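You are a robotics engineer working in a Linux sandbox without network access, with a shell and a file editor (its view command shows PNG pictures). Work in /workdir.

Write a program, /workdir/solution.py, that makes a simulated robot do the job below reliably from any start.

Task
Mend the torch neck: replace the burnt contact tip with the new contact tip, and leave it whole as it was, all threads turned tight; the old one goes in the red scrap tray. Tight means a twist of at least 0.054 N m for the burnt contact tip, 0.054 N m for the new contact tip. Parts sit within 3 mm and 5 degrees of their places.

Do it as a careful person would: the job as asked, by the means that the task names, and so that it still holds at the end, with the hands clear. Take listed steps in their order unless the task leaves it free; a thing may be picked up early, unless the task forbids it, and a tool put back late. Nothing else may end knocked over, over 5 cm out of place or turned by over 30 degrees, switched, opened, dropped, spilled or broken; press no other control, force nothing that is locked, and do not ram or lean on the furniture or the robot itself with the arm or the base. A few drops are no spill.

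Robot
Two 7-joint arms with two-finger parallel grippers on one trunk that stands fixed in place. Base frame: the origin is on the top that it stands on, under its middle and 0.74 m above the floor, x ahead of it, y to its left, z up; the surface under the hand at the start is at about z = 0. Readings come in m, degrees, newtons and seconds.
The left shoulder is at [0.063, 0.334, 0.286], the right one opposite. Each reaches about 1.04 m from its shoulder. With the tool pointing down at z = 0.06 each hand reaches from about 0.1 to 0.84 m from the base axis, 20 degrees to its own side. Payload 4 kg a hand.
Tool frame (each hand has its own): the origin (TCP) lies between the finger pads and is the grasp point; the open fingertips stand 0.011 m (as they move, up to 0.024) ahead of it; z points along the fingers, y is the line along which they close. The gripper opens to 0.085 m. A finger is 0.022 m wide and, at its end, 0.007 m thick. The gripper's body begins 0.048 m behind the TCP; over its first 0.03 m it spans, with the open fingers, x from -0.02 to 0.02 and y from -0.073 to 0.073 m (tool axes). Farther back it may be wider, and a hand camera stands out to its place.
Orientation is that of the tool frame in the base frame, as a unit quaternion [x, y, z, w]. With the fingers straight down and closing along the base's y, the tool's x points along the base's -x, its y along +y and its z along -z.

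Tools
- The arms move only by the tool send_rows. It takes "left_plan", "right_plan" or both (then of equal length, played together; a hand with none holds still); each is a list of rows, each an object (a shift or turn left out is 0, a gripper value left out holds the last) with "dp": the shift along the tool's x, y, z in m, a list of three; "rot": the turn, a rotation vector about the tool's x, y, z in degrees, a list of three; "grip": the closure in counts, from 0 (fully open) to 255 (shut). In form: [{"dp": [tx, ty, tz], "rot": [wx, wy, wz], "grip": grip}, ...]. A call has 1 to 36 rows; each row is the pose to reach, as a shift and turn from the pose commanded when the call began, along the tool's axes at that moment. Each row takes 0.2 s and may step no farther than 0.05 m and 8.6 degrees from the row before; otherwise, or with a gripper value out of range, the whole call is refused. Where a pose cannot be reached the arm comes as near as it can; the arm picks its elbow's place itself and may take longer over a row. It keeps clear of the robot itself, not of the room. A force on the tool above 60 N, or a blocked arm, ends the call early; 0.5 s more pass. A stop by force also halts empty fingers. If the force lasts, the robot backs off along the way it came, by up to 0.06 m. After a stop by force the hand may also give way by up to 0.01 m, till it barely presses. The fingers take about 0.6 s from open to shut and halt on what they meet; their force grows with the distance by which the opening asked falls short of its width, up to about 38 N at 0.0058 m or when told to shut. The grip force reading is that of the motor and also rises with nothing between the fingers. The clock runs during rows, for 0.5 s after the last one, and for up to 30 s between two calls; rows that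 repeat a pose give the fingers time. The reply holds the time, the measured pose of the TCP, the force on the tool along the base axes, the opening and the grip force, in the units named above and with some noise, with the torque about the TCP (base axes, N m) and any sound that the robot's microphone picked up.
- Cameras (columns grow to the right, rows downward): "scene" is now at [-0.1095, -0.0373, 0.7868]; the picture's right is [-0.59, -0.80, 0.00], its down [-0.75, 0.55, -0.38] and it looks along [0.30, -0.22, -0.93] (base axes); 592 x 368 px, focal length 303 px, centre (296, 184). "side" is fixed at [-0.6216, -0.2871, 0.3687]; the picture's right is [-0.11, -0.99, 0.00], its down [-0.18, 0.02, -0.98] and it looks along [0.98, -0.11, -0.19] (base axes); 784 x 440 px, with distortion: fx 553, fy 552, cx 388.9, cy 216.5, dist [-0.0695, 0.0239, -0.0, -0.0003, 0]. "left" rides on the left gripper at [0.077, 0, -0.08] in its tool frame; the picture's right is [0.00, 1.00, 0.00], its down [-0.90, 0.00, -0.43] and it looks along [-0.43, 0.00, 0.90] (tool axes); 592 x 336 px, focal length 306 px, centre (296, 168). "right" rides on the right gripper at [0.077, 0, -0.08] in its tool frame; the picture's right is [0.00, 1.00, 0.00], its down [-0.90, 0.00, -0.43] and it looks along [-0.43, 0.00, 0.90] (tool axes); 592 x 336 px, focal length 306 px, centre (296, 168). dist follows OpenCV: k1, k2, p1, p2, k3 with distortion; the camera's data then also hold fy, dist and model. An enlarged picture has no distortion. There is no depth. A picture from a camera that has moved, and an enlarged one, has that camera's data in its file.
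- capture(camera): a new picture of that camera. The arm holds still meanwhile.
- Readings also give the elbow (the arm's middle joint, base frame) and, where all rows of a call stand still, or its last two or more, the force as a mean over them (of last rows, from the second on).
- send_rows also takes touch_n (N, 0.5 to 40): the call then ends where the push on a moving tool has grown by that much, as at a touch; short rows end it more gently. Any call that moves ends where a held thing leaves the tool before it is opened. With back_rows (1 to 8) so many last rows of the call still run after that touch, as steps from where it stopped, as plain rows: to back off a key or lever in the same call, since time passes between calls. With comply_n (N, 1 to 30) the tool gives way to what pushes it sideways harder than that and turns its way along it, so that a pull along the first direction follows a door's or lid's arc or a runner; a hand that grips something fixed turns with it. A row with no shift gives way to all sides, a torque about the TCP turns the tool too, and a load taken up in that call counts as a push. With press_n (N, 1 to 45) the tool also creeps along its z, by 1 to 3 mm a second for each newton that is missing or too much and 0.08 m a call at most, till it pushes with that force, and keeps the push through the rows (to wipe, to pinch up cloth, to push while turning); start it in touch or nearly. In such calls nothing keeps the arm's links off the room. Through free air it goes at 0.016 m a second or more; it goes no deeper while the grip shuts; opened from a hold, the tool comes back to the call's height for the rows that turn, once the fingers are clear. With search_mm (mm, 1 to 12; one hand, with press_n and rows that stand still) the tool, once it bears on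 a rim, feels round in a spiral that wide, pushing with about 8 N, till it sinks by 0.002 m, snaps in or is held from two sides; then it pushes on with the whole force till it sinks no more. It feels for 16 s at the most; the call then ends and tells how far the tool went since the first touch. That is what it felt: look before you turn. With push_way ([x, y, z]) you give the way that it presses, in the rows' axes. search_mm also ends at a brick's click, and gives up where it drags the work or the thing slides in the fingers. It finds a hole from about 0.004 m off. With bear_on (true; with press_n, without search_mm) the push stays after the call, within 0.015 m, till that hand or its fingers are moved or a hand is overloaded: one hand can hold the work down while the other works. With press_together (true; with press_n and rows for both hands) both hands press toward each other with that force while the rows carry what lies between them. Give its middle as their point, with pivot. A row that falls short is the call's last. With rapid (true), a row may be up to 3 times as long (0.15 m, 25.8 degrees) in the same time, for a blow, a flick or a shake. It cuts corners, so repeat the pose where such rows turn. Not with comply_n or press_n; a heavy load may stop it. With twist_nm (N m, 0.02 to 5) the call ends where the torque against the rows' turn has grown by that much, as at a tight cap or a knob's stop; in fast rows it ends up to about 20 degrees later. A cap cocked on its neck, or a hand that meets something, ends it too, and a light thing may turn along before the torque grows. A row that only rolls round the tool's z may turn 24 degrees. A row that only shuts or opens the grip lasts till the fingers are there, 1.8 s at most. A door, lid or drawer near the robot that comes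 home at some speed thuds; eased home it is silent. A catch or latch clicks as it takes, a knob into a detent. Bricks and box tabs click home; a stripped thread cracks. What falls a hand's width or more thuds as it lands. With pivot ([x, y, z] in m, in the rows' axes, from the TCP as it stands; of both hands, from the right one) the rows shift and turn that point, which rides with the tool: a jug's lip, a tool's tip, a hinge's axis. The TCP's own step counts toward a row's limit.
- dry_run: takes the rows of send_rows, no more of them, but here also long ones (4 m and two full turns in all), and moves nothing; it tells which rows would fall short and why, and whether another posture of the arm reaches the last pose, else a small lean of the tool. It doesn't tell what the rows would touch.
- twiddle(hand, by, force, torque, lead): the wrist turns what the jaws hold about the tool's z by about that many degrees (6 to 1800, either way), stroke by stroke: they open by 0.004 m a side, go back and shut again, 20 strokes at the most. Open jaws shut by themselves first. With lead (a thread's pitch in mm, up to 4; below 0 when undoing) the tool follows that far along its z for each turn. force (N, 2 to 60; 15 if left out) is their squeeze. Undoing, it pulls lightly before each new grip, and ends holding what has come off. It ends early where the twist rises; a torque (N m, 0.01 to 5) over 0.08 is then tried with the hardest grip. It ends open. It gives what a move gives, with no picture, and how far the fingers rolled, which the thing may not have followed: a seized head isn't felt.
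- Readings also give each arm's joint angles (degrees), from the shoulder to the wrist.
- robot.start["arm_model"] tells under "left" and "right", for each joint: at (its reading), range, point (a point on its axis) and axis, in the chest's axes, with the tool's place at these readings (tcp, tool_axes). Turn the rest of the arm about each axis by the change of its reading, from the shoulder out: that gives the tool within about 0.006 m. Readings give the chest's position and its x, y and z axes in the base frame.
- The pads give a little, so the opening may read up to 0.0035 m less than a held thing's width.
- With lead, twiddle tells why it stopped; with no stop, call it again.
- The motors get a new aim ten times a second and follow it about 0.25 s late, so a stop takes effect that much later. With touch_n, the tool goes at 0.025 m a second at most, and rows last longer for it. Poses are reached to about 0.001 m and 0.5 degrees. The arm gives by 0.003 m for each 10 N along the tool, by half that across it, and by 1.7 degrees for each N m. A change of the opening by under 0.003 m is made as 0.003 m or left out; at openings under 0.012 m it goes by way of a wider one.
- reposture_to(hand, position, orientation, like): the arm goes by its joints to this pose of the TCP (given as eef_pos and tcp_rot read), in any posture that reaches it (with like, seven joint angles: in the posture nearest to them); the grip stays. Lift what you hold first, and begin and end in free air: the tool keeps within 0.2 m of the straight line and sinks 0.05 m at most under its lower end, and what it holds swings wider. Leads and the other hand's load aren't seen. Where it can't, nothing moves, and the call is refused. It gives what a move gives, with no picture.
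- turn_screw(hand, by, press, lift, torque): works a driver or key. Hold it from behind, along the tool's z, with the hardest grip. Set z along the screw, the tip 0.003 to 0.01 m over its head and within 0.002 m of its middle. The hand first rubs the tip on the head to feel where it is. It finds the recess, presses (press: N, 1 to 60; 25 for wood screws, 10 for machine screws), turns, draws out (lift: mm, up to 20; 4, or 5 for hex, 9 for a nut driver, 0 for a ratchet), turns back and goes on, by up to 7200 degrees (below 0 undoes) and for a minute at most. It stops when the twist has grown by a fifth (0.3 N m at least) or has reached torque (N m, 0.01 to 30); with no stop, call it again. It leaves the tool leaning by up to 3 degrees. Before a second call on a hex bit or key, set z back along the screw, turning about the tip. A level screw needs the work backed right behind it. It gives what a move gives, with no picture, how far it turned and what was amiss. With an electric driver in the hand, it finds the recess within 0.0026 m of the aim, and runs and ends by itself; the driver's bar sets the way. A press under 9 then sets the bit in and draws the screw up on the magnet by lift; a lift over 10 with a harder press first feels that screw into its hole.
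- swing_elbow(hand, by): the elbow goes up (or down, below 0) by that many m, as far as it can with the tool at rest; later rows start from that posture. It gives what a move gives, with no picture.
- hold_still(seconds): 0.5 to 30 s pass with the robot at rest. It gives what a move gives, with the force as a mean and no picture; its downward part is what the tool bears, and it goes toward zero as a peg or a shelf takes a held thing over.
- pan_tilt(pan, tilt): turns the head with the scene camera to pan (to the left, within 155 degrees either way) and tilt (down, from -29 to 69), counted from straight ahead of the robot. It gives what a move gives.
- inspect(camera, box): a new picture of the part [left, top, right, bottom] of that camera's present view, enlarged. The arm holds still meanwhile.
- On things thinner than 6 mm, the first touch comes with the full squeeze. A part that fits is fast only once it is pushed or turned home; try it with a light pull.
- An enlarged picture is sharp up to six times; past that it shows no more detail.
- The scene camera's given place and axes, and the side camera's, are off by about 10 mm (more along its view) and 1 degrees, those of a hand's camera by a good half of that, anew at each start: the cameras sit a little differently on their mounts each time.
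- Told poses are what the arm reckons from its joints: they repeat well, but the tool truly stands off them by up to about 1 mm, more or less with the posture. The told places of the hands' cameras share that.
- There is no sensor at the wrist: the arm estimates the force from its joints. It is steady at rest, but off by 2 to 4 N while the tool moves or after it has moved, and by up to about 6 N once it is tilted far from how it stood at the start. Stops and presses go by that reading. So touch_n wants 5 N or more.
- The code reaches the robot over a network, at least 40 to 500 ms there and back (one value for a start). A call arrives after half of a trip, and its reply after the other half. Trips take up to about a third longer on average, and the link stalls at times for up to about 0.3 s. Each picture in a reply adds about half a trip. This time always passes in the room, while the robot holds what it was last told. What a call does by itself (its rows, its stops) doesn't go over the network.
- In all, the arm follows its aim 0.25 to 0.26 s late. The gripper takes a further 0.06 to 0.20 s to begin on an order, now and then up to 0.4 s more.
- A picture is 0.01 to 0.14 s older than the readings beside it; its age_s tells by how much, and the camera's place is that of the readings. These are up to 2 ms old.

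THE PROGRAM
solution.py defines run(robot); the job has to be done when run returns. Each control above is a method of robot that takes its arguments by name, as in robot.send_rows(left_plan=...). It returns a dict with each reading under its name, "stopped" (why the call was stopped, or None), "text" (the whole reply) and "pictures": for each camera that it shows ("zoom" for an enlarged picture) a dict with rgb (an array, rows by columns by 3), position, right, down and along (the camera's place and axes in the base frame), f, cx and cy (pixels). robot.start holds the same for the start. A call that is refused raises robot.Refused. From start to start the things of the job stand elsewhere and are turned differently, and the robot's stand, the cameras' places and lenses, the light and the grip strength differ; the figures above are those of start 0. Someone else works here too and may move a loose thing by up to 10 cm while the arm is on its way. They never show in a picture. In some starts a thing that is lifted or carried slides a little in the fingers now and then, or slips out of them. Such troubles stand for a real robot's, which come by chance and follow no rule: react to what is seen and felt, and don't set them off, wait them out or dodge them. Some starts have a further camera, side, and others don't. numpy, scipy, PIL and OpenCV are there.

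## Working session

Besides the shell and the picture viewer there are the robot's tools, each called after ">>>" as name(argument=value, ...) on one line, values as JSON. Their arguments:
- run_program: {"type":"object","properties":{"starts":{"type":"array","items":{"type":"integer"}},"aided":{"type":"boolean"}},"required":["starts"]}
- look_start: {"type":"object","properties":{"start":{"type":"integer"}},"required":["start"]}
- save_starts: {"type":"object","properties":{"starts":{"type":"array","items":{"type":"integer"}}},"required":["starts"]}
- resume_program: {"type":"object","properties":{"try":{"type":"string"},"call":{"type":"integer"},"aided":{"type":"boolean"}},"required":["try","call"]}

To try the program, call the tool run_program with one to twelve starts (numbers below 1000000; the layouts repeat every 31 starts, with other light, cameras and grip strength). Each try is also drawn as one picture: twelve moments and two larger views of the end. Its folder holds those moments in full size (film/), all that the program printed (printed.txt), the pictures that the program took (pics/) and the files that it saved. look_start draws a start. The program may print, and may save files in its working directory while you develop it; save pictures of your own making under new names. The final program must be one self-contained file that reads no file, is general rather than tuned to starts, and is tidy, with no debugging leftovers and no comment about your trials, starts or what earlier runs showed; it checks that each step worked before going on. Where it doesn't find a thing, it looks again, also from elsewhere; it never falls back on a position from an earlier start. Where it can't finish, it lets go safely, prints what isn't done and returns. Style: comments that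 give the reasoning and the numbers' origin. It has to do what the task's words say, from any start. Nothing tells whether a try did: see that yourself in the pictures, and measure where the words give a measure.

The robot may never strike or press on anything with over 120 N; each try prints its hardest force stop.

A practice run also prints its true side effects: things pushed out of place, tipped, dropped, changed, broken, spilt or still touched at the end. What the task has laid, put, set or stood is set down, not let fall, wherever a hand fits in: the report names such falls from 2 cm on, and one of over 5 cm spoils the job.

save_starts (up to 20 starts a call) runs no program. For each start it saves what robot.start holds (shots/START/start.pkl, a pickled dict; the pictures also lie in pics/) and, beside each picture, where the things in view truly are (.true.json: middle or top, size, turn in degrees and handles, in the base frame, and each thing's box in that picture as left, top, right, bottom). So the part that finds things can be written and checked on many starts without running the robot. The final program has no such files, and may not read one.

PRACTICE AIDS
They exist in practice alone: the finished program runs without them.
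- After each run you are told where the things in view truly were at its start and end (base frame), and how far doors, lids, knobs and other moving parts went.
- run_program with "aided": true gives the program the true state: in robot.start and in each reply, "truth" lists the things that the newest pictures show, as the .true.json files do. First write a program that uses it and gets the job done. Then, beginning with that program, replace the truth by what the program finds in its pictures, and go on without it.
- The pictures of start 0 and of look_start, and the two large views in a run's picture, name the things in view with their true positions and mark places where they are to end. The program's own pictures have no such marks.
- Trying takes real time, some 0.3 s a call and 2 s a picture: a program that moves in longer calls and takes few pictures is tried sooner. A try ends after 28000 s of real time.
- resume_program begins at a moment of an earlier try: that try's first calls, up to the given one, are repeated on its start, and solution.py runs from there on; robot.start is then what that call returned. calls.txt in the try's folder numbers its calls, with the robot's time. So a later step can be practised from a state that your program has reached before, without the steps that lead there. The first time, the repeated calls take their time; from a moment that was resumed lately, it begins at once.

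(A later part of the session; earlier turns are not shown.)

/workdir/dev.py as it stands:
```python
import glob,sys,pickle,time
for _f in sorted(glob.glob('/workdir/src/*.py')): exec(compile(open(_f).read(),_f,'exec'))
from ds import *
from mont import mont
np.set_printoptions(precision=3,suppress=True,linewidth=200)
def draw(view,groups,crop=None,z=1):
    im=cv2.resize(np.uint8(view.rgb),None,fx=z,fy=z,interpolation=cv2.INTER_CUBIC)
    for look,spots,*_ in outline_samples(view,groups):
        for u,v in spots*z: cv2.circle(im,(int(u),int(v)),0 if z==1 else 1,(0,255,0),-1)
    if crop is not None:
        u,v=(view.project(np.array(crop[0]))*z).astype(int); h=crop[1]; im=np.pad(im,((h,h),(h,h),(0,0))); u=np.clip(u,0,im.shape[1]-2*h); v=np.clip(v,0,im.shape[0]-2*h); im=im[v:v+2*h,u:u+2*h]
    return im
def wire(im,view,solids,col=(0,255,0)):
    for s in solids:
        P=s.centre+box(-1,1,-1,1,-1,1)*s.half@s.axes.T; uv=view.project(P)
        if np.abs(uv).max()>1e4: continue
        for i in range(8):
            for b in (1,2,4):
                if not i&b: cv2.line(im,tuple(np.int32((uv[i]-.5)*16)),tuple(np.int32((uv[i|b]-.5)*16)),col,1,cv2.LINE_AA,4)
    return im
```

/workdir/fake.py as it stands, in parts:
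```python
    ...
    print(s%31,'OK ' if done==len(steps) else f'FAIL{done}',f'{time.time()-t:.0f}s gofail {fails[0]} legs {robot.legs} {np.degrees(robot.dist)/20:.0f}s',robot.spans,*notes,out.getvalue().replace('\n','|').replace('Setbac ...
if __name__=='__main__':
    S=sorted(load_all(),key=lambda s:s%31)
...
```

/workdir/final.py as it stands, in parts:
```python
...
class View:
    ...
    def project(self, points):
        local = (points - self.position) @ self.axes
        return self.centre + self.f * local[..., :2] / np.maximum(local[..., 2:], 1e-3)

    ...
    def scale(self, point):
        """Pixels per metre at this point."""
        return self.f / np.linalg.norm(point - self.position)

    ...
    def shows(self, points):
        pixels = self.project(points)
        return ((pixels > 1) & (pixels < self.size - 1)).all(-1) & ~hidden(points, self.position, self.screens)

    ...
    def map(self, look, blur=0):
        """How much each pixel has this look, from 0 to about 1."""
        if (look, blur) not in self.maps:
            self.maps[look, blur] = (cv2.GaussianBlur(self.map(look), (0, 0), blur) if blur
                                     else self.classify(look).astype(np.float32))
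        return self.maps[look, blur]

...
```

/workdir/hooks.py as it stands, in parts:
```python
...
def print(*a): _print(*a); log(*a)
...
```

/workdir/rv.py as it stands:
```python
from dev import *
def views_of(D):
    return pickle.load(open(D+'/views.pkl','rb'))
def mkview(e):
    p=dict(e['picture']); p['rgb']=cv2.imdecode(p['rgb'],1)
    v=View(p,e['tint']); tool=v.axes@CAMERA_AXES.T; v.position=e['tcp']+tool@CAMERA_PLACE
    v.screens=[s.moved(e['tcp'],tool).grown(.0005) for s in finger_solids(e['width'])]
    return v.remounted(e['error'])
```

>>> run_program(starts=[118,119,120,121,122,123], aided=true)

```text
start 118: the program ran to its end; ended at 738 s after 362 calls; force stops 0; side effects: none; picture: runs/042_start118/film.png
truly, at the start (base frame, m): new contact tip middle [0.139, -0.137, 0.018], turned -101.0 degrees; torch nozzle middle [0.11, -0.155, 0.103], turned 90.0 degrees; scrap top [0.123, 0.146, 0.004], turned 103.0 degrees
truly, at the end (base frame, m): gas diffuser middle [0.11, -0.155, 0.091], turned 90.0 degrees; new contact tip middle [0.139, -0.137, 0.018], turned -101.0 degrees; torch nozzle middle [0.19, -0.254, 0.039], turned 100.0 degrees; burnt contact tip middle [0.12, -0.181, 0.067], turned -112.0 degrees; scrap top [0.123, 0.146, 0.004], turned 103.0 degrees; red scrap tray middle [0.123, 0.146, 0.013], turned 103.0 degrees; clamp bar middle [0.04, -0.61, 0.007], turned 88.0 degrees; star knob middle [0.04, -0.535, 0.016], turned 90.0 degrees; leaflet middle [-0.213, 0.051, 0.133], turned 80.0 degrees
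Setback: the burnt contact tip is no longer where it was
Setback: didn't find the burnt contact tip
Setback: didn't find the burnt contact tip
DRILL bur FAIL at 79 520s [0.12, -0.181, 0.067] 0 slant 0
END 738.0 s 362 calls 0 refused; cpu 108 | leaf [12. -3.] -5.0 tray [7. 9.] holder [ 2. -1.] turn 1200

start 119: the program ran to its end; ended at 250 s after 87 calls; force stops 0; side effects: tn burnt was dropped, not set down; picture: runs/042_start119/film.png
truly, at the start (base frame, m): new contact tip middle [0.188, -0.029, 0.008], turned 64.0 degrees; torch nozzle middle [0.11, -0.155, 0.103], turned 90.0 degrees; scrap top [0.043, 0.156, 0.004], turned 72.0 degrees
truly, at the end (base frame, m): gas diffuser middle [0.11, -0.155, 0.091], turned 90.0 degrees; new contact tip middle [0.188, -0.029, 0.008], turned 64.0 degrees; torch nozzle middle [0.189, -0.236, 0.039], turned 97.0 degrees; scrap top [0.043, 0.156, 0.004], turned 72.0 degrees; clamp bar middle [0.04, -0.61, 0.007], turned 88.0 degrees; star knob middle [0.04, -0.535, 0.016], turned 90.0 degrees; red scrap tray middle [0.043, 0.156, 0.013], turned 72.0 degrees; leaflet middle [-0.22, 0.093, 0.133], turned 73.0 degrees
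still held
![86] stopped (left hand): the held thing left the tool; the commanded pose is now the measured one
^^^^
  File "solution.py", line 1226, in swing
    self.moved(self.robot.reposture_to(hand=self.side, position=list(tcp), like=list(np.degrees(joints)),
    ~~~~~~~~~~^^^^^^^^^^^^^^^^^^^^^^^^^^^^^^^^^^^^^^^^^^^^^^^^^^^^^^^^^^^^^^^^^^^^^^^^^^^^^^^^^^^^^^^^^^^
                                       orientation=list(Rotation.from_matrix(tool).as_quat())))
                                       ^^^^^^^^^^^^^^^^^^^^^^^^^^^^^^^^^^^^^^^^^^^^^^^^^^^^^^^^
  File "solution.py", line 1128, in moved
    self.rest()
    ~~~~~~~~~^^
  File "solution.py", line 1123, in rest
    raise Setback(f'the {part.name} slipped out of the fingers')
<run_path>.Setback: the burnt contact tip slipped out of the fingers

END 250.0 s 87 calls 0 refused; cpu 8 | leaf [ 2. -3.] 0.1 tray [-2. -0.] holder [ 0. -1.] turn 1200

start 120: the program ran to its end; ended at 1282 s after 629 calls; force stops 0; side effects: tn burnt on the floor; picture: runs/042_start120/film.png
truly, at the start (base frame, m): new contact tip middle [0.099, 0.011, 0.008], turned -18.0 degrees; torch nozzle middle [0.11, -0.105, 0.103], turned 90.0 degrees; scrap top [0.007, 0.174, 0.004], turned 90.0 degrees
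truly, at the end (base frame, m): gas diffuser middle [0.11, -0.105, 0.091], turned 90.0 degrees; new contact tip middle [0.096, -0.003, 0.008], turned -96.0 degrees; torch nozzle middle [0.01, -0.155, 0.039], turned 81.0 degrees; scrap top [0.007, 0.174, 0.004], turned 90.0 degrees; red scrap tray middle [0.007, 0.174, 0.013], turned 90.0 degrees; leaflet middle [-0.179, 0.016, 0.133], turned 84.0 degrees; clamp bar middle [0.04, -0.56, 0.007], turned 88.0 degrees; star knob middle [0.04, -0.485, 0.016], turned 90.0 degrees; leaflet middle [-0.289, -0.855, 0.133], turned 90.0 degrees
![83] heard: thud
DRILL bur ok  at 83 43s [0.104, -0.254, 0.008] 98 slant 119
DRILL bur ok  at 113 207s [0.126, 0.002, 0.008] 98 slant 90
![241] heard: thud
![242] heard: thud, thud
Setback: didn't find the burnt contact tip
Setback: didn't find the burnt contact tip
Setback: didn't find the burnt contact tip
DRILL bur FAIL at 241 756s [0.437, -0.098, -0.732] 98 slant 90
END 1281.5 s 629 calls 0 refused; cpu 90 | leaf [114. 861.] -4.5 tray [-3.  1.] holder None turn 1200 rise bur None rise bur None rise bur None

start 121: the program ran to its end; ended at 529 s after 298 calls; force stops 0; side effects: tn burnt on the floor; picture: runs/042_start121/film.png
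truly, at the start (base frame, m): new contact tip middle [0.135, -0.036, 0.011], turned 17.0 degrees; torch nozzle middle [0.11, -0.205, 0.103], turned 90.0 degrees; scrap top [0.129, 0.169, 0.004], turned 95.0 degrees
truly, at the end (base frame, m): gas diffuser middle [0.11, -0.205, 0.091], turned 90.0 degrees; new contact tip middle [0.135, -0.036, 0.011], turned 17.0 degrees; torch nozzle middle [0.01, -0.155, 0.039], turned 80.0 degrees; burnt contact tip middle [0.763, -0.377, -0.732], turned -36.0 degrees; scrap top [0.129, 0.169, 0.004], turned 95.0 degrees; clamp bar middle [0.04, -0.66, 0.007], turned 88.0 degrees; star knob middle [0.04, -0.585, 0.016], turned 90.0 degrees; leaflet middle [-0.185, -0.111, 0.133], turned 87.0 degrees; red scrap tray middle [0.129, 0.169, 0.013], turned 95.0 degrees
![105] heard: thud
DRILL bur ok  at 105 29s [0.176, -0.193, 0.008] 98 slant 88
DRILL bur ok  at 132 37s [0.154, -0.075, 0.008] 98 slant 90
DRILL bur ok  at 160 36s [0.238, -0.175, 0.008] 98 slant 91
![195] heard: thud
Setback: found no room to grip the burnt contact tip
Setback: found no room to grip the burnt contact tip
Setback: found no room to grip the burnt contact tip
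DRILL bur FAIL at 194 127s [0.763, -0.377, -0.732] 98 slant 91
END 528.7 s 286 calls 12 refused; cpu 40 | leaf [ 3. -4.] 0.8 tray [-0. -1.] holder [1. 0.] turn 1200 rise bur None rise bur None

start 122: the program ran to its end; ended at 487 s after 218 calls; force stops 0; side effects: none; picture: runs/042_start122/film.png
truly, at the start (base frame, m): new contact tip middle [0.176, -0.364, 0.008], turned 50.0 degrees; torch nozzle middle [0.025, -0.18, 0.103], turned -45.0 degrees; scrap top [0.277, -0.398, 0.004], turned -58.0 degrees; leaflet middle [0.307, -0.148, 0.133], turned -47.0 degrees; red scrap tray middle [0.277, -0.398, 0.013], turned -58.0 degrees
truly, at the end (base frame, m): gas diffuser middle [0.025, -0.18, 0.091], turned -45.0 degrees; new contact tip middle [0.176, -0.364, 0.008], turned 50.0 degrees; torch nozzle middle [0.075, -0.09, 0.039], turned 15.0 degrees; burnt contact tip middle [-0.033, -0.192, 0.008], turned 44.0 degrees; scrap top [0.277, -0.398, 0.004], turned -58.0 degrees; leaflet middle [0.307, -0.148, 0.133], turned -47.0 degrees; red scrap tray middle [0.277, -0.398, 0.013], turned -58.0 degrees
![91] heard: thud
DRILL bur ok  at 91 36s [0.127, -0.117, 0.008] 98 slant 95
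![120] heard: thud
Setback: found no room to grip the burnt contact tip
Setback: found no room to grip the burnt contact tip
Setback: found no room to grip the burnt contact tip
DRILL bur FAIL at 120 180s [-0.033, -0.192, 0.008] 98 slant 95
END 486.9 s 218 calls 0 refused; cpu 33 | leaf [-2.  2.] -0.6 tray [ 6. -4.] holder [-1.  1.] turn 1200

start 123: the program ran to its end; ended at 502 s after 267 calls; force stops 0; side effects: none; picture: runs/042_start123/film.png
truly, at the start (base frame, m): new contact tip middle [0.019, -0.177, 0.008], turned -55.0 degrees; torch nozzle middle [0.11, -0.155, 0.103], turned 90.0 degrees; scrap top [0.135, 0.168, 0.004], turned 68.0 degrees
truly, at the end (base frame, m): gas diffuser middle [0.11, -0.155, 0.091], turned 90.0 degrees; new contact tip middle [0.019, -0.177, 0.008], turned -55.0 degrees; torch nozzle middle [0.17, -0.055, 0.039], turned 90.0 degrees; burnt contact tip middle [0.115, -0.041, 0.008], turned -30.0 degrees; scrap top [0.135, 0.168, 0.004], turned 68.0 degrees; red scrap tray middle [0.135, 0.168, 0.013], turned 68.0 degrees; leaflet middle [-0.178, 0.003, 0.133], turned 86.0 degrees; clamp bar middle [0.04, -0.61, 0.007], turned 88.0 degrees; star knob middle [0.04, -0.535, 0.016], turned 90.0 degrees
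![81] heard: thud
DRILL bur ok  at 81 43s [0.037, -0.063, 0.008] 98 slant 90
DRILL bur ok  at 116 53s [0.027, -0.063, 0.008] 98 slant 90
![153] heard: thud
DRILL bur ok  at 153 28s [0.221, -0.168, 0.008] 98 slant 97
Setback: missed the burnt contact tip
Setback: missed the burnt contact tip
Setback: missed the burnt contact tip
DRILL bur FAIL at 174 141s [0.113, -0.037, 0.008] 98 slant 97
END 502.3 s 267 calls 0 refused; cpu 31 | leaf [8. 1.] -2.2 tray [ 7. -3.] holder None turn 1200
```

```bash
cd /workdir && for s in 118 121 122 123; do echo "=== $s"; tac runs/042_start$s/log.txt | sed '/^DROP/q' | tac | grep -v "^> \(look_at\|scene\)\|repos\|capture\|^< \|hold_still" | cut -c1-170 | head -42; done
```

```text
=== 118
DROP burnt contact tip [ 0.12  -0.181  0.149]
> back_off
  [83] 223s send_ 1  [ 0.1202 -0.1812  0.1662] [  0.   -0.  134.1] w 0.0261 F [1.7, 1.0, 0.2] q [ 83  35  -1  85   0  60 142]
> locate burnt contact tip
  [93] inspect left
   fit burnt  1 [ 0.0286 -0.2853  0.0079] tilt 97.7 to 0 sup 0.0 moved [0. 0. 0.] TRUE [0.12, -0.181, 0.067] 0
   fit burnt  1 [ 0.0286 -0.2853  0.0079] tilt 97.7 to -180 sup 0.0 moved [0. 0. 0.] TRUE [0.12, -0.181, 0.067] 0
  [100] inspect left
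   fit burnt  1 [ 0.056  -0.0104  0.0082] tilt 100.3 to 93 sup 0.34 moved [0.1 1.6 0.2] TRUE [0.12, -0.181, 0.067] 0
   fit burnt  1 [ 0.0553 -0.0122  0.008 ] tilt 97.4 to -85 sup 0.13 moved [-0.6 -0.2  0.1] TRUE [0.12, -0.181, 0.067] 0
  [103] inspect scene
  [113] inspect left
   fit burnt  1 [-0.0962 -0.0543  0.0088] tilt 96.3 to 59 sup 0.18 moved [-0.   0.5  0.5] TRUE [0.12, -0.181, 0.067] 0
   fit burnt  1 [-0.096  -0.0569  0.0086] tilt 96.5 to -121 sup 0.14 moved [ 0.2 -2.1  0.7] TRUE [0.12, -0.181, 0.067] 0
  [115] inspect left
   fit burnt  1 [0.0705 0.1577 0.0082] tilt 89.9 to 155 sup 0.19 moved [-0.  -0.   0.2] TRUE [0.12, -0.181, 0.067] 0
   fit burnt  1 [0.0706 0.1578 0.0082] tilt 92.0 to -22 sup 0.11 moved [0.1 0.1 0.3] TRUE [0.12, -0.181, 0.067] 0
  [122] inspect left
   fit burnt  1 [ 0.1352 -0.1659  0.0304] tilt 12.6 to -124 sup 0.33 moved [ 0.   0.5 -0.3] TRUE [0.12, -0.181, 0.067] 0
  [134] inspect left
   fit burnt  1 [ 0.1384 -0.1238  0.0306] tilt 10.3 to 132 sup 0.25 moved [ 0.4 -0.3 -0.4] TRUE [0.12, -0.181, 0.067] 0
  [146] inspect left
   fit burnt  1 [ 0.1393 -0.1163  0.031 ] tilt 3.2 to 56 sup 0.42 moved [ 0.  -0.  -0.2] TRUE [0.12, -0.181, 0.067] 0
> pick_up burnt contact tip
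> take_upright burnt contact tip
> take burnt contact tip
> look_again burnt contact tip
  [152] inspect left
   fit burnt  1 [ 0.1411 -0.1196  0.0312] tilt 3.2 to 56 sup 0.23 moved [ 1.7 -3.3  0.3] TRUE [0.12, -0.181, 0.067] 0
Setback: the burnt contact tip is no longer where it was
> back_off
  [154] 367s send_ 1  [ 0.1393 -0.1165  0.1087] [-0.   0.1 50.1] w 0.0339 F [-1.1, 0.0, 1.5] q [  80   33    1  102   -1   46 -129]
> locate burnt contact tip
  [164] inspect left
   fit burnt  1 [ 0.0299 -0.2807  0.0212] tilt 4.8 to 160 sup 0.1 moved [-1.1  0.   0.1] TRUE [0.12, -0.181, 0.067] 0
  [167] inspect scene
  [184] inspect left
   fit burnt  1 [0.0836 0.0333 0.0076] tilt 101.2 to -4 sup 0.2 moved [ 1.9 -0.1 -0.1] TRUE [0.12, -0.181, 0.067] 0
   fit burnt  1 [0.0792 0.0335 0.0081] tilt 95.4 to -179 sup 0.18 moved [-2.5  0.1  0.2] TRUE [0.12, -0.181, 0.067] 0
  [196] inspect left
   fit burnt  1 [ 0.1701 -0.1437  0.0079] tilt 100.9 to 11 sup 0.03 moved [ 1.  -0.3 -0.1] TRUE [0.12, -0.181, 0.067] 0
   fit burnt  1 [ 0.1698 -0.1441  0.0079] tilt 98.1 to -169 sup 0.04 moved [ 0.6 -0.8 -0. ] TRUE [0.12, -0.181, 0.067] 0
=== 121
DROP burnt contact tip [ 0.128 -0.196  0.146]
> back_off
  [198] 406s send_ 1  [ 0.1306 -0.2017  0.1673] [  4.3   2.2 -64.1] w 0.0259 F [-1.5, -1.5, -0.2] q [ 80  41  -2  74   0  70 -18]
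  [199] 407s send_ 3  [ 0.1324 -0.2056  0.2121] [  4.3   2.1 -64.1] w 0.0259 F [-2.2, -0.7, -0.2] q [ 80  39  -2  68   0  77 -18]
> locate burnt contact tip
> rise_on_neck burnt contact tip
  [204] inspect left
   fit burnt  1 [ 0.1101 -0.2043  0.1161] tilt 0.0 to -18 sup 0.43 moved [-0.2  0.1 -2.9] TRUE [0.763, -0.377, -0.732] 98
   fit burnt  1 [ 0.1103 -0.2043  0.1166] tilt 0.0 to -23 sup 0.42 moved [ 0.   0.1 -8.4] TRUE [0.763, -0.377, -0.732] 98
   fit burnt  1 [ 0.1103 -0.2042  0.1256] tilt 0.0 to -92 sup 0.21 moved [ 0.1  0.2 -5.4] TRUE [0.763, -0.377, -0.732] 98
   fit burnt  1 [ 0.1104 -0.2044  0.131 ] tilt 0.0 to 149 sup 0.09 moved [ 0.1 -0.  -6. ] TRUE [0.763, -0.377, -0.732] 98
  [211] inspect left
   fit burnt  1 [ 0.0656 -0.152   0.0207] tilt 8.0 to -82 sup 0.05 moved [ 0.1  1.5 -0.1] TRUE [0.763, -0.377, -0.732] 98
  [218] inspect left
   fit burnt  1 [-0.077  -0.0508  0.0082] tilt 94.3 to 87 sup 0.2 moved [ 0.1  1.7 -0. ] TRUE [0.763, -0.377, -0.732] 98
   fit burnt  1 [-0.0772 -0.0524  0.0079] tilt 95.9 to -96 sup 0.18 moved [-0.1  0.  -0. ] TRUE [0.763, -0.377, -0.732] 98
  [221] inspect scene
  [228] inspect left
   fit burnt  1 [0.0785 0.1573 0.0077] tilt 94.9 to -85 sup 0.2 moved [-0.1 -2.3 -0.1] TRUE [0.763, -0.377, -0.732] 98
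   fit burnt  1 [0.0779 0.1598 0.0079] tilt 94.8 to 91 sup 0.12 moved [-0.7  0.1 -0. ] TRUE [0.763, -0.377, -0.732] 98
  [235] inspect left
   fit burnt  1 [ 0.0811 -0.0179  0.0077] tilt 101.7 to 2 sup 0.1 moved [-1.1  0.  -0. ] TRUE [0.763, -0.377, -0.732] 98
   fit burnt  1 [ 0.0821 -0.0176  0.0078] tilt 97.6 to -177 sup 0.05 moved [-0.1  0.3 -0.1] TRUE [0.763, -0.377, -0.732] 98
  [245] inspect left
   fit burnt  1 [ 0.0574 -0.0357  0.0088] tilt 99.8 to -83 sup 0.19 moved [-0.2 -0.2  0.3] TRUE [0.763, -0.377, -0.732] 98
   fit burnt  1 [ 0.0586 -0.0363  0.0073] tilt 97.8 to 94 sup 0.18 moved [ 1.  -0.8 -0.6] TRUE [0.763, -0.377, -0.732] 98
  [252] inspect left
   fit burnt  1 [-0.0818 -0.0139  0.008 ] tilt 101.0 to -106 sup 0.27 moved [ 0.2  0.  -0.2] TRUE [0.763, -0.377, -0.732] 98
   fit burnt  1 [-0.0827 -0.0136  0.0086] tilt 94.4 to 76 sup 0.04 moved [-0.8  0.4  0.7] TRUE [0.763, -0.377, -0.732] 98
  [262] inspect left
   fit burnt  1 [ 0.0709 -0.0225  0.0246] tilt 97.4 to 8 sup 0.1 moved [-1.2 -0.3  0.3] TRUE [0.763, -0.377, -0.732] 98
   fit burnt  1 [ 0.0721 -0.022   0.0239] tilt 97.5 to -172 sup 0.05 moved [-0.   0.2  0. ] TRUE [0.763, -0.377, -0.732] 98
  [267] inspect left
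   fit burnt  1 [ 0.0481 -0.2236  0.0078] tilt 119.8 to -142 sup 0.3 moved [ 0.6  0.9 -0.5] TRUE [0.763, -0.377, -0.732] 98
   fit burnt  1 [ 0.0473 -0.2237  0.0079] tilt 98.4 to 40 sup 0.09 moved [-0.2  0.8 -0. ] TRUE [0.763, -0.377, -0.732] 98
  [282] inspect left
   fit burnt  1 [ 0.1386 -0.2258  0.031 ] tilt 10.7 to -90 sup 0.42 moved [ 0.3  0.1 -0.1] TRUE [0.763, -0.377, -0.732] 98
> pick_up burnt contact tip
> take_upright burnt contact tip
> take burnt contact tip
Setback: found no room to grip the burnt contact tip
> back_off
=== 122
DROP burnt contact tip [-0.011 -0.147  0.113]
> back_off
  [124] 312s send_ 1  [-0.0142 -0.164   0.1339] [  3.2  -9.8 -85.3] w 0.0258 F [-0.7, 0.1, 0.0] q [ 95  40 -15  84  20  64 -32]
> locate burnt contact tip
  [132] inspect scene
  [142] inspect left
   fit burnt  1 [-0.1855  0.1362  0.0086] tilt 109.5 to -134 sup 0.16 moved [0.4 0.5 0.5] TRUE [-0.033, -0.192, 0.008] 98
   fit burnt  1 [-0.1857  0.1361  0.0077] tilt 94.7 to 45 sup 0.14 moved [ 0.2  0.4 -0.2] TRUE [-0.033, -0.192, 0.008] 98
  [149] inspect left
   fit burnt  1 [-0.0067 -0.1993  0.0213] tilt 7.6 to -130 sup 0.34 moved [-0.2 -0.1  0. ] TRUE [-0.033, -0.192, 0.008] 98
  [161] inspect left
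   fit burnt  1 [-0.1932  0.1449  0.009 ] tilt 97.9 to 145 sup 0.25 moved [0.6 1.  0. ] TRUE [-0.033, -0.192, 0.008] 98
   fit burnt  1 [-0.1957  0.144   0.0085] tilt 92.9 to -36 sup 0.18 moved [-1.9  0.2  0.6] TRUE [-0.033, -0.192, 0.008] 98
  [163] inspect left
   fit burnt  1 [-0.241   0.1679  0.0087] tilt 107.3 to 40 sup 0.12 moved [-0.2 -1.1  0.3] TRUE [-0.033, -0.192, 0.008] 98
   fit burnt  1 [-0.2416  0.1713  0.0085] tilt 96.8 to -142 sup 0.07 moved [-0.9  2.3  0.6] TRUE [-0.033, -0.192, 0.008] 98
  [175] inspect left
   fit burnt  1 [ 0.1027 -0.0902  0.0078] tilt 97.1 to 62 sup 0.11 moved [-0.  -0.2 -0. ] TRUE [-0.033, -0.192, 0.008] 98
   fit burnt  1 [ 0.1021 -0.089   0.0081] tilt 97.4 to -125 sup 0.09 moved [-0.7  1.   0.2] TRUE [-0.033, -0.192, 0.008] 98
  [190] inspect left
   fit burnt  1 [ 0.1207 -0.2864  0.0245] tilt 92.7 to -135 sup 0.17 moved [-1.7 -1.8  0.4] TRUE [-0.033, -0.192, 0.008] 98
   fit burnt  1 [ 0.1211 -0.2859  0.0246] tilt 97.4 to 45 sup 0.17 moved [-1.3 -1.3  0.7] TRUE [-0.033, -0.192, 0.008] 98
  [197] inspect left
   fit burnt  1 [ 0.3246 -0.3702  0.008 ] tilt 96.5 to -53 sup 0.15 moved [-0.5  0.7 -0.1] TRUE [-0.033, -0.192, 0.008] 98
   fit burnt  1 [ 0.3245 -0.3691  0.0077] tilt 96.4 to 121 sup 0.27 moved [-0.7  1.8 -0.2] TRUE [-0.033, -0.192, 0.008] 98
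  [202] inspect left
   fit burnt  1 [ 0.0965 -0.0712  0.0203] tilt 5.7 to 107 sup 0.1 moved [ 0.2 -0.5 -0.4] TRUE [-0.033, -0.192, 0.008] 98
  [204] inspect left
   fit burnt  1 [-0.1934  0.1347  0.0083] tilt 113.9 to -161 sup 0.3 moved [-0.1 -0.2 -0.1] TRUE [-0.033, -0.192, 0.008] 98
   fit burnt  1 [-0.1943  0.1354  0.0086] tilt 97.5 to 20 sup 0.06 moved [-0.9  0.5  0.7] TRUE [-0.033, -0.192, 0.008] 98
  [214] inspect left
   fit burnt  1 [-0.0066 -0.1974  0.0213] tilt 10.5 to -139 sup 0.5 moved [-0.4  0.5  0.1] TRUE [-0.033, -0.192, 0.008] 98
> pick_up burnt contact tip
> take_upright burnt contact tip
> take burnt contact tip
Setback: found no room to grip the burnt contact tip
> back_off
  [216] 485s send_ 1  [ 0.0714 -0.1426  0.1276] [-18.   -0.1 -60. ] w 0.034 F [1.4, -1.3, -0.9] q [ 88  25  -1 116  -1  21 -27]
> pick_up burnt contact tip
> take_upright burnt contact tip
> take burnt contact tip
Setback: found no room to grip the burnt contact tip
=== 123
DROP burnt contact tip [ 0.122 -0.103  0.126]
> back_off
  [178] 366s send_ 1  [ 0.1155 -0.113   0.1456] [   0.3   -0.2 -121.8] w 0.026 F [0.3, -2.3, 0.8] q [ 83  29   0 100   1  51  39]
> locate burnt contact tip
  [185] inspect left
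   fit burnt  1 [ 0.1083 -0.0294  0.0077] tilt 99.8 to 161 sup 0.12 moved [ 0.7  0.2 -0.5] TRUE [0.113, -0.037, 0.008] 98
   fit burnt  1 [ 0.1087 -0.0281  0.0077] tilt 99.5 to -20 sup 0.1 moved [ 1.1  1.5 -0.2] TRUE [0.113, -0.037, 0.008] 98
  [187] inspect left
   fit burnt  1 [ 0.1584 -0.1961  0.0084] tilt 122.4 to -65 sup 0.41 moved [ 0.1 -0.   0.4] TRUE [0.113, -0.037, 0.008] 98
   fit burnt  1 [ 0.1579 -0.193   0.0079] tilt 98.4 to 109 sup 0.15 moved [-0.5  3.   0. ] TRUE [0.113, -0.037, 0.008] 98
  [190] inspect scene
  [198] inspect left
   fit burnt  1 [ 0.1122 -0.0364  0.0067] tilt 98.3 to -153 sup 0.88 moved [0.1 0.  0.1] TRUE [0.113, -0.037, 0.008] 98
   fit burnt  1 [ 0.1122 -0.0362  0.0063] tilt 91.3 to 30 sup 0.54 moved [ 0.1  0.2 -1.6] TRUE [0.113, -0.037, 0.008] 98
> pick_up burnt contact tip
> look_again burnt contact tip
  [203] inspect left
   fit burnt  1 [ 0.1123 -0.0372  0.0068] tilt 97.6 to -153 sup 0.83 moved [ 0.1 -0.8  0.1] TRUE [0.113, -0.037, 0.008] 98
   fit burnt  2 [ 0.1124 -0.0368  0.0081] tilt 98.1 to -153 sup 0.82 moved [0.  0.4 1.3] TRUE [0.113, -0.037, 0.008] 98
> take burnt contact tip
  [204] 402s send_ 1  [ 0.1512 -0.0131  0.1074] [ -12.7   12.5 -179.9] w 0.032 F [-0.1, -1.4, -0.4] q [ 56  23  -5 128 -33  29 148]
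> look_again burnt contact tip
  [210] inspect left
   fit burnt  1 [ 0.1127 -0.0366  0.0081] tilt 98.7 to -153 sup 0.95 moved [ 0.3  0.2 -0. ] TRUE [0.113, -0.037, 0.008] 98
   fit burnt  3 [ 0.1124 -0.0368  0.0084] tilt 98.3 to -153 sup 0.88 moved [-0.2 -0.2  0.4] TRUE [0.113, -0.037, 0.008] 98
  [211] 412s send_ 4  [ 0.1207 -0.0452  0.0504] [  16.8    0.2 -159.2] w 0.032 F [1.0, -1.5, 0.9] q [ 81  42  -2 101   4  53  74]
  [212] 414s send_ 10 {'touch_n': 8} [ 0.1199 -0.0398  0.034 ] [  16.8    0.3 -159.2] w 0.032 F [-0.1, -2.3, 4.6] q [ 81  43  -2 103   4  50  73]
  [213] 416s send_ 1  [ 0.1213 -0.0422  0.0388] [  16.6    0.1 -159.2] w 0.0 F [2.6, -2.3, 14.2] q [ 81  43  -2 102   4  51  73]
  [214] 418s send_ 1  [ 0.1212 -0.0422  0.0396] [  16.6    0.1 -159.2] w 0.032 F [1.2, -0.5, -0.6] q [ 81  43  -2 102   4  51  73]
  [215] 419s send_ 2  [ 0.1198 -0.0477  0.0622] [  17.1    0.4 -159.3] w 0.032 F [0.3, -1.2, -1.1] q [ 80  41  -3 100   4  56  73]
Setback: missed the burnt contact tip
> back_off
  [217] 421s send_ 1  [ 0.1199 -0.0475  0.0617] [  17.2    0.5 -159.2] w 0.04 F [0.2, -1.5, -1.1] q [ 80  41  -3 100   4  56  73]
  [218] 423s send_ 3  [ 0.1198 -0.0612  0.1051] [  16.9    0.4 -159.2] w 0.04 F [0.1, -1.8, -1.1] q [80 38 -4 96  4 63 73]
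> locate burnt contact tip
  [225] inspect left
   fit burnt  1 [ 0.115  -0.0405  0.0073] tilt 97.9 to -151 sup 0.93 moved [-0.5 -0.2  0.7] TRUE [0.115, -0.041, 0.008] 98
   fit burnt  1 [ 0.1151 -0.0404  0.0073] tilt 94.9 to 30 sup 0.56 moved [-0.3 -0.2 -0.6] TRUE [0.115, -0.041, 0.008] 98
> pick_up burnt contact tip
> look_again burnt contact tip
  [230] inspect left
   fit burnt  1 [ 0.1148 -0.0405  0.0075] tilt 98.4 to -151 sup 0.99 moved [-0.1 -0.   0.2] TRUE [0.115, -0.041, 0.008] 98
```

```bash
cd /workdir && cat > t34.py <<'E'
from rv import *
# crops round the true burnt tip in overviews/close-ups, with the 'burnt' map
def crops(D,name,lo,hi,most=5,look='burnt'):
    out=[]
    for e in views_of(D):
        T=e['truth'].get(name)
        if T is None or not lo<=e['n']<=hi: continue
        v=mkview(e); c=np.array(T['centre'])
        if not v.shows(c[None])[0] or (c-v.position)@v.axes[:,2]<0: continue
        u,w=v.project(c); h=int(.05*v.scale(c)); im=np.pad(np.uint8(v.rgb),((h,h),(h,h),(0,0)))[int(w):int(w)+2*h,int(u):int(u)+2*h]
        m=np.pad(np.uint8(255*np.clip(v.map(look),0,1)),h)[int(w):int(w)+2*h,int(u):int(u)+2*h]
        a=cv2.resize(im,(200,200),interpolation=cv2.INTER_CUBIC); b=cv2.cvtColor(cv2.resize(m,(200,200)),cv2.COLOR_GRAY2RGB)
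        cv2.putText(a,str(e['n']),(2,12),0,.45,(0,255,0)); out.append(np.vstack([a,b]))
    out=out[:most]; return np.hstack(out+[np.zeros((400,200,3),np.uint8)]*(most-len(out)))
if __name__=='__main__':
    rows=[crops('runs/042_start122','burnt contact tip',125,300,6),crops('runs/042_start118','burnt contact tip',84,300,6),crops('runs/030_start80','burnt contact tip',75,300,6)]
    cv2.imwrite('o.png',np.vstack(rows)[...,::-1])
E
python3 t34.py
```

```text
(no output)
```

View /workdir/o.png

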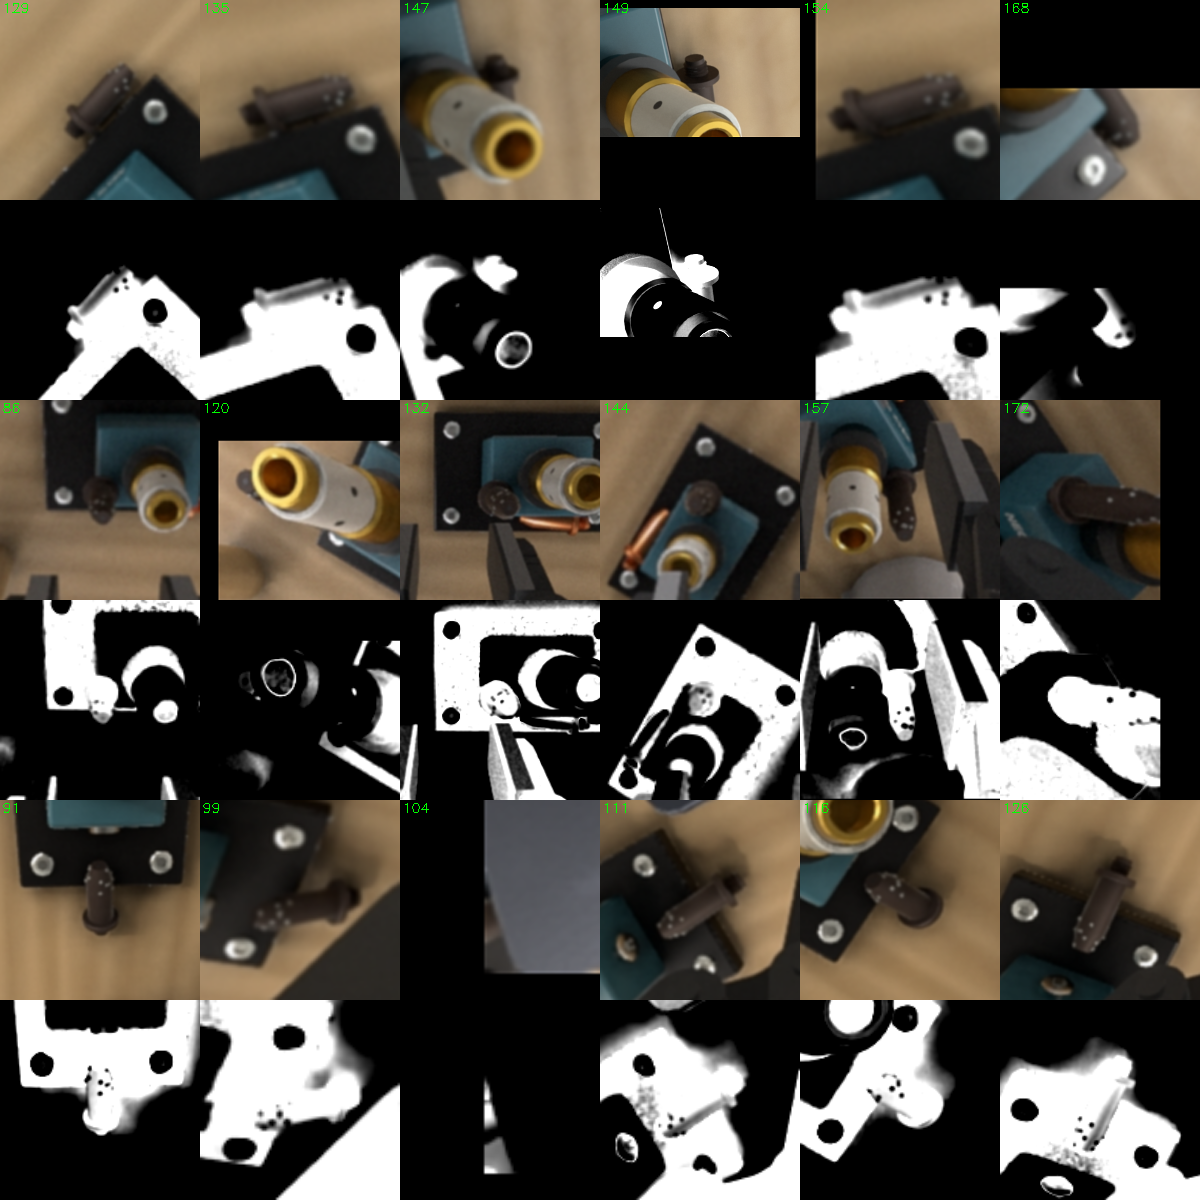

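```bash
cd /workdir && export OMP_NUM_THREADS=1 OPENBLAS_NUM_THREADS=1 && cat > t35.py <<'E'
from rv import *
import os
rows=[]
for D in sorted(glob.glob('runs/0[234]*')):
    if not os.path.exists(D+'/views.pkl'): continue
    A=[];B=[]
    for e in views_of(D):
        T=e['truth'].get('burnt contact tip')
        if T is None or e['width']<.02 or not e['error'].any(): continue
        if abs(T['centre'][2]-.119)<.003 or T['centre'][2]<0: continue
        v=mkview(e); c=np.array(T['centre'])
        if (c-v.position)@v.axes[:,2]<.05 or not v.shows(c[None])[0]: continue
        u,w=v.project(c).astype(int); h=max(1,int(.003*v.scale(c)))
        a=[np.median(m[max(w-h,0):w+h+1,max(u-h,0):u+h+1]) for m in (v.light,v.red,v.yellow)]
        if a[0]<-.3 and a[1]>-.13: A.append(a)
    if A: A=np.array(A); print(D,len(A),'med',np.median(A,0).round(2),'lo',np.percentile(A,10,0).round(2),'hi',np.percentile(A,90,0).round(2), 'tint',np.round(e['tint'],2))
E
python3 t35.py
```

```text
runs/025_start62 1 med [-0.84  0.01 -0.22] lo [-0.84  0.01 -0.22] hi [-0.84  0.01 -0.22] tint [0.19 0.31]
runs/025_start63 2 med [-0.65 -0.02 -0.22] lo [-0.71 -0.02 -0.22] hi [-0.59 -0.02 -0.22] tint [0.19 0.3 ]
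runs/025_start64 6 med [-0.78 -0.01 -0.22] lo [-0.82 -0.02 -0.23] hi [-0.63  0.   -0.21] tint [0.19 0.28]
runs/025_start65 6 med [-0.77 -0.01 -0.22] lo [-0.85 -0.02 -0.22] hi [-0.45 -0.   -0.21] tint [0.17 0.28]
runs/028_start45 1 med [-0.94  0.03 -0.22] lo [-0.94  0.03 -0.22] hi [-0.94  0.03 -0.22] tint [0.22 0.33]
runs/028_start53 2 med [-0.82  0.   -0.22] lo [-0.93 -0.   -0.23] hi [-0.7   0.   -0.22] tint [0.17 0.3 ]
runs/028_start62 1 med [-0.94  0.04 -0.22] lo [-0.94  0.04 -0.22] hi [-0.94  0.04 -0.22] tint [0.19 0.31]
runs/028_start63 1 med [-0.75 -0.   -0.21] lo [-0.75 -0.   -0.21] hi [-0.75 -0.   -0.21] tint [0.19 0.3 ]
runs/029_start64 1 med [-0.76  0.01 -0.22] lo [-0.76  0.01 -0.22] hi [-0.76  0.01 -0.22] tint [0.19 0.29]
runs/029_start65 1 med [-0.79  0.02 -0.23] lo [-0.79  0.02 -0.23] hi [-0.79  0.02 -0.23] tint [0.17 0.29]
runs/029_start66 1 med [-0.81  0.01 -0.22] lo [-0.81  0.01 -0.22] hi [-0.81  0.01 -0.22] tint [0.2  0.31]
runs/029_start67 2 med [-0.74  0.02 -0.23] lo [-0.89  0.   -0.23] hi [-0.59  0.04 -0.22] tint [0.19 0.3 ]
runs/029_start68 1 med [-0.71  0.02 -0.22] lo [-0.71  0.02 -0.22] hi [-0.71  0.02 -0.22] tint [0.16 0.29]
runs/029_start69 3 med [-0.62 -0.01 -0.23] lo [-0.71 -0.02 -0.23] hi [-0.61  0.   -0.22] tint [0.17 0.31]
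runs/029_start70 1 med [-0.94  0.   -0.22] lo [-0.94  0.   -0.22] hi [-0.94  0.   -0.22] tint [0.18 0.3 ]
runs/029_start71 1 med [-0.87  0.01 -0.22] lo [-0.87  0.01 -0.22] hi [-0.87  0.01 -0.22] tint [0.19 0.29]
runs/029_start72 21 med [-0.79  0.01 -0.21] lo [-0.91 -0.   -0.21] hi [-0.7   0.03 -0.19] tint [0.17 0.3 ]
runs/030_start73 2 med [-0.67 -0.03 -0.22] lo [-0.67 -0.03 -0.22] hi [-0.66 -0.02 -0.22] tint [0.16 0.29]
runs/030_start74 62 med [-0.74  0.   -0.21] lo [-0.93 -0.01 -0.22] hi [-0.58  0.02 -0.2 ] tint [0.18 0.31]
runs/030_start75 5 med [-0.83 -0.02 -0.21] lo [-0.86 -0.02 -0.22] hi [-0.75 -0.01 -0.19] tint [0.16 0.32]
runs/030_start77 14 med [-1.01 -0.02 -0.21] lo [-1.18 -0.03 -0.21] hi [-0.81 -0.01 -0.18] tint [0.18 0.32]
runs/030_start78 4 med [-0.83 -0.02 -0.21] lo [-0.87 -0.02 -0.21] hi [-0.8  -0.02 -0.21] tint [0.2  0.31]
runs/030_start79 34 med [-0.7  -0.01 -0.22] lo [-0.94 -0.02 -0.23] hi [-0.6   0.04 -0.22] tint [0.19 0.33]
runs/030_start80 28 med [-1.04 -0.   -0.19] lo [-1.15 -0.01 -0.2 ] hi [-0.86  0.01 -0.17] tint [0.2  0.32]
runs/030_start81 2 med [-0.74 -0.   -0.23] lo [-0.8  -0.01 -0.23] hi [-0.68 -0.   -0.22] tint [0.19 0.32]
runs/031_start104 1 med [-0.74  0.01 -0.21] lo [-0.74  0.01 -0.21] hi [-0.74  0.01 -0.21] tint [0.23 0.33]
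runs/031_start105 2 med [-0.91  0.02 -0.2 ] lo [-0.94  0.01 -0.2 ] hi [-0.87  0.02 -0.2 ] tint [0.19 0.29]
runs/031_start106 2 med [-0.96  0.01 -0.21] lo [-1.   -0.03 -0.22] hi [-0.93  0.05 -0.21] tint [0.22 0.34]
runs/031_start108 2 med [-0.8   0.03 -0.22] lo [-1.02 -0.01 -0.23] hi [-0.58  0.07 -0.21] tint [0.15 0.3 ]
runs/031_start109 1 med [-1.02  0.08 -0.22] lo [-1.02  0.08 -0.22] hi [-1.02  0.08 -0.22] tint [0.14 0.26]
runs/031_start110 1 med [-0.65 -0.   -0.22] lo [-0.65 -0.   -0.22] hi [-0.65 -0.   -0.22] tint [0.17 0.31]
runs/031_start111 1 med [-0.86  0.01 -0.21] lo [-0.86  0.01 -0.21] hi [-0.86  0.01 -0.21] tint [0.19 0.3 ]
runs/031_start112 2 med [-0.77 -0.01 -0.22] lo [-0.8  -0.01 -0.23] hi [-0.74 -0.01 -0.22] tint [0.21 0.33]
runs/031_start113 3 med [-0.58 -0.01 -0.22] lo [-0.8  -0.02 -0.23] hi [-0.57  0.02 -0.22] tint [0.22 0.32]
runs/031_start114 1 med [-0.97  0.03 -0.22] lo [-0.97  0.03 -0.22] hi [-0.97  0.03 -0.22] tint [0.19 0.3 ]
runs/031_start116 1 med [-0.77 -0.01 -0.23] lo [-0.77 -0.01 -0.23] hi [-0.77 -0.01 -0.23] tint [0.2  0.31]
runs/031_start117 5 med [-0.68 -0.01 -0.21] lo [-0.74 -0.02 -0.21] hi [-0.56  0.01 -0.21] tint [0.22 0.32]
runs/042_start118 11 med [-1.26  0.03 -0.12] lo [-1.45 -0.04 -0.15] hi [-0.74  0.05 -0.09] tint [0.19 0.27]
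runs/042_start120 19 med [-0.83 -0.01 -0.2 ] lo [-1.06 -0.03 -0.21] hi [-0.61  0.   -0.19] tint [0.19 0.31]
runs/042_start121 11 med [-0.89 -0.03 -0.22] lo [-0.96 -0.04 -0.23] hi [-0.68 -0.02 -0.22] tint [0.13 0.25]
runs/042_start122 12 med [-0.76 -0.03 -0.22] lo [-0.84 -0.03 -0.23] hi [-0.5   0.02  0.24] tint [0.16 0.29]
runs/042_start123 28 med [-0.69 -0.02 -0.21] lo [-0.87 -0.03 -0.21] hi [-0.56 -0.02 -0.2 ] tint [0.15 0.28]
```

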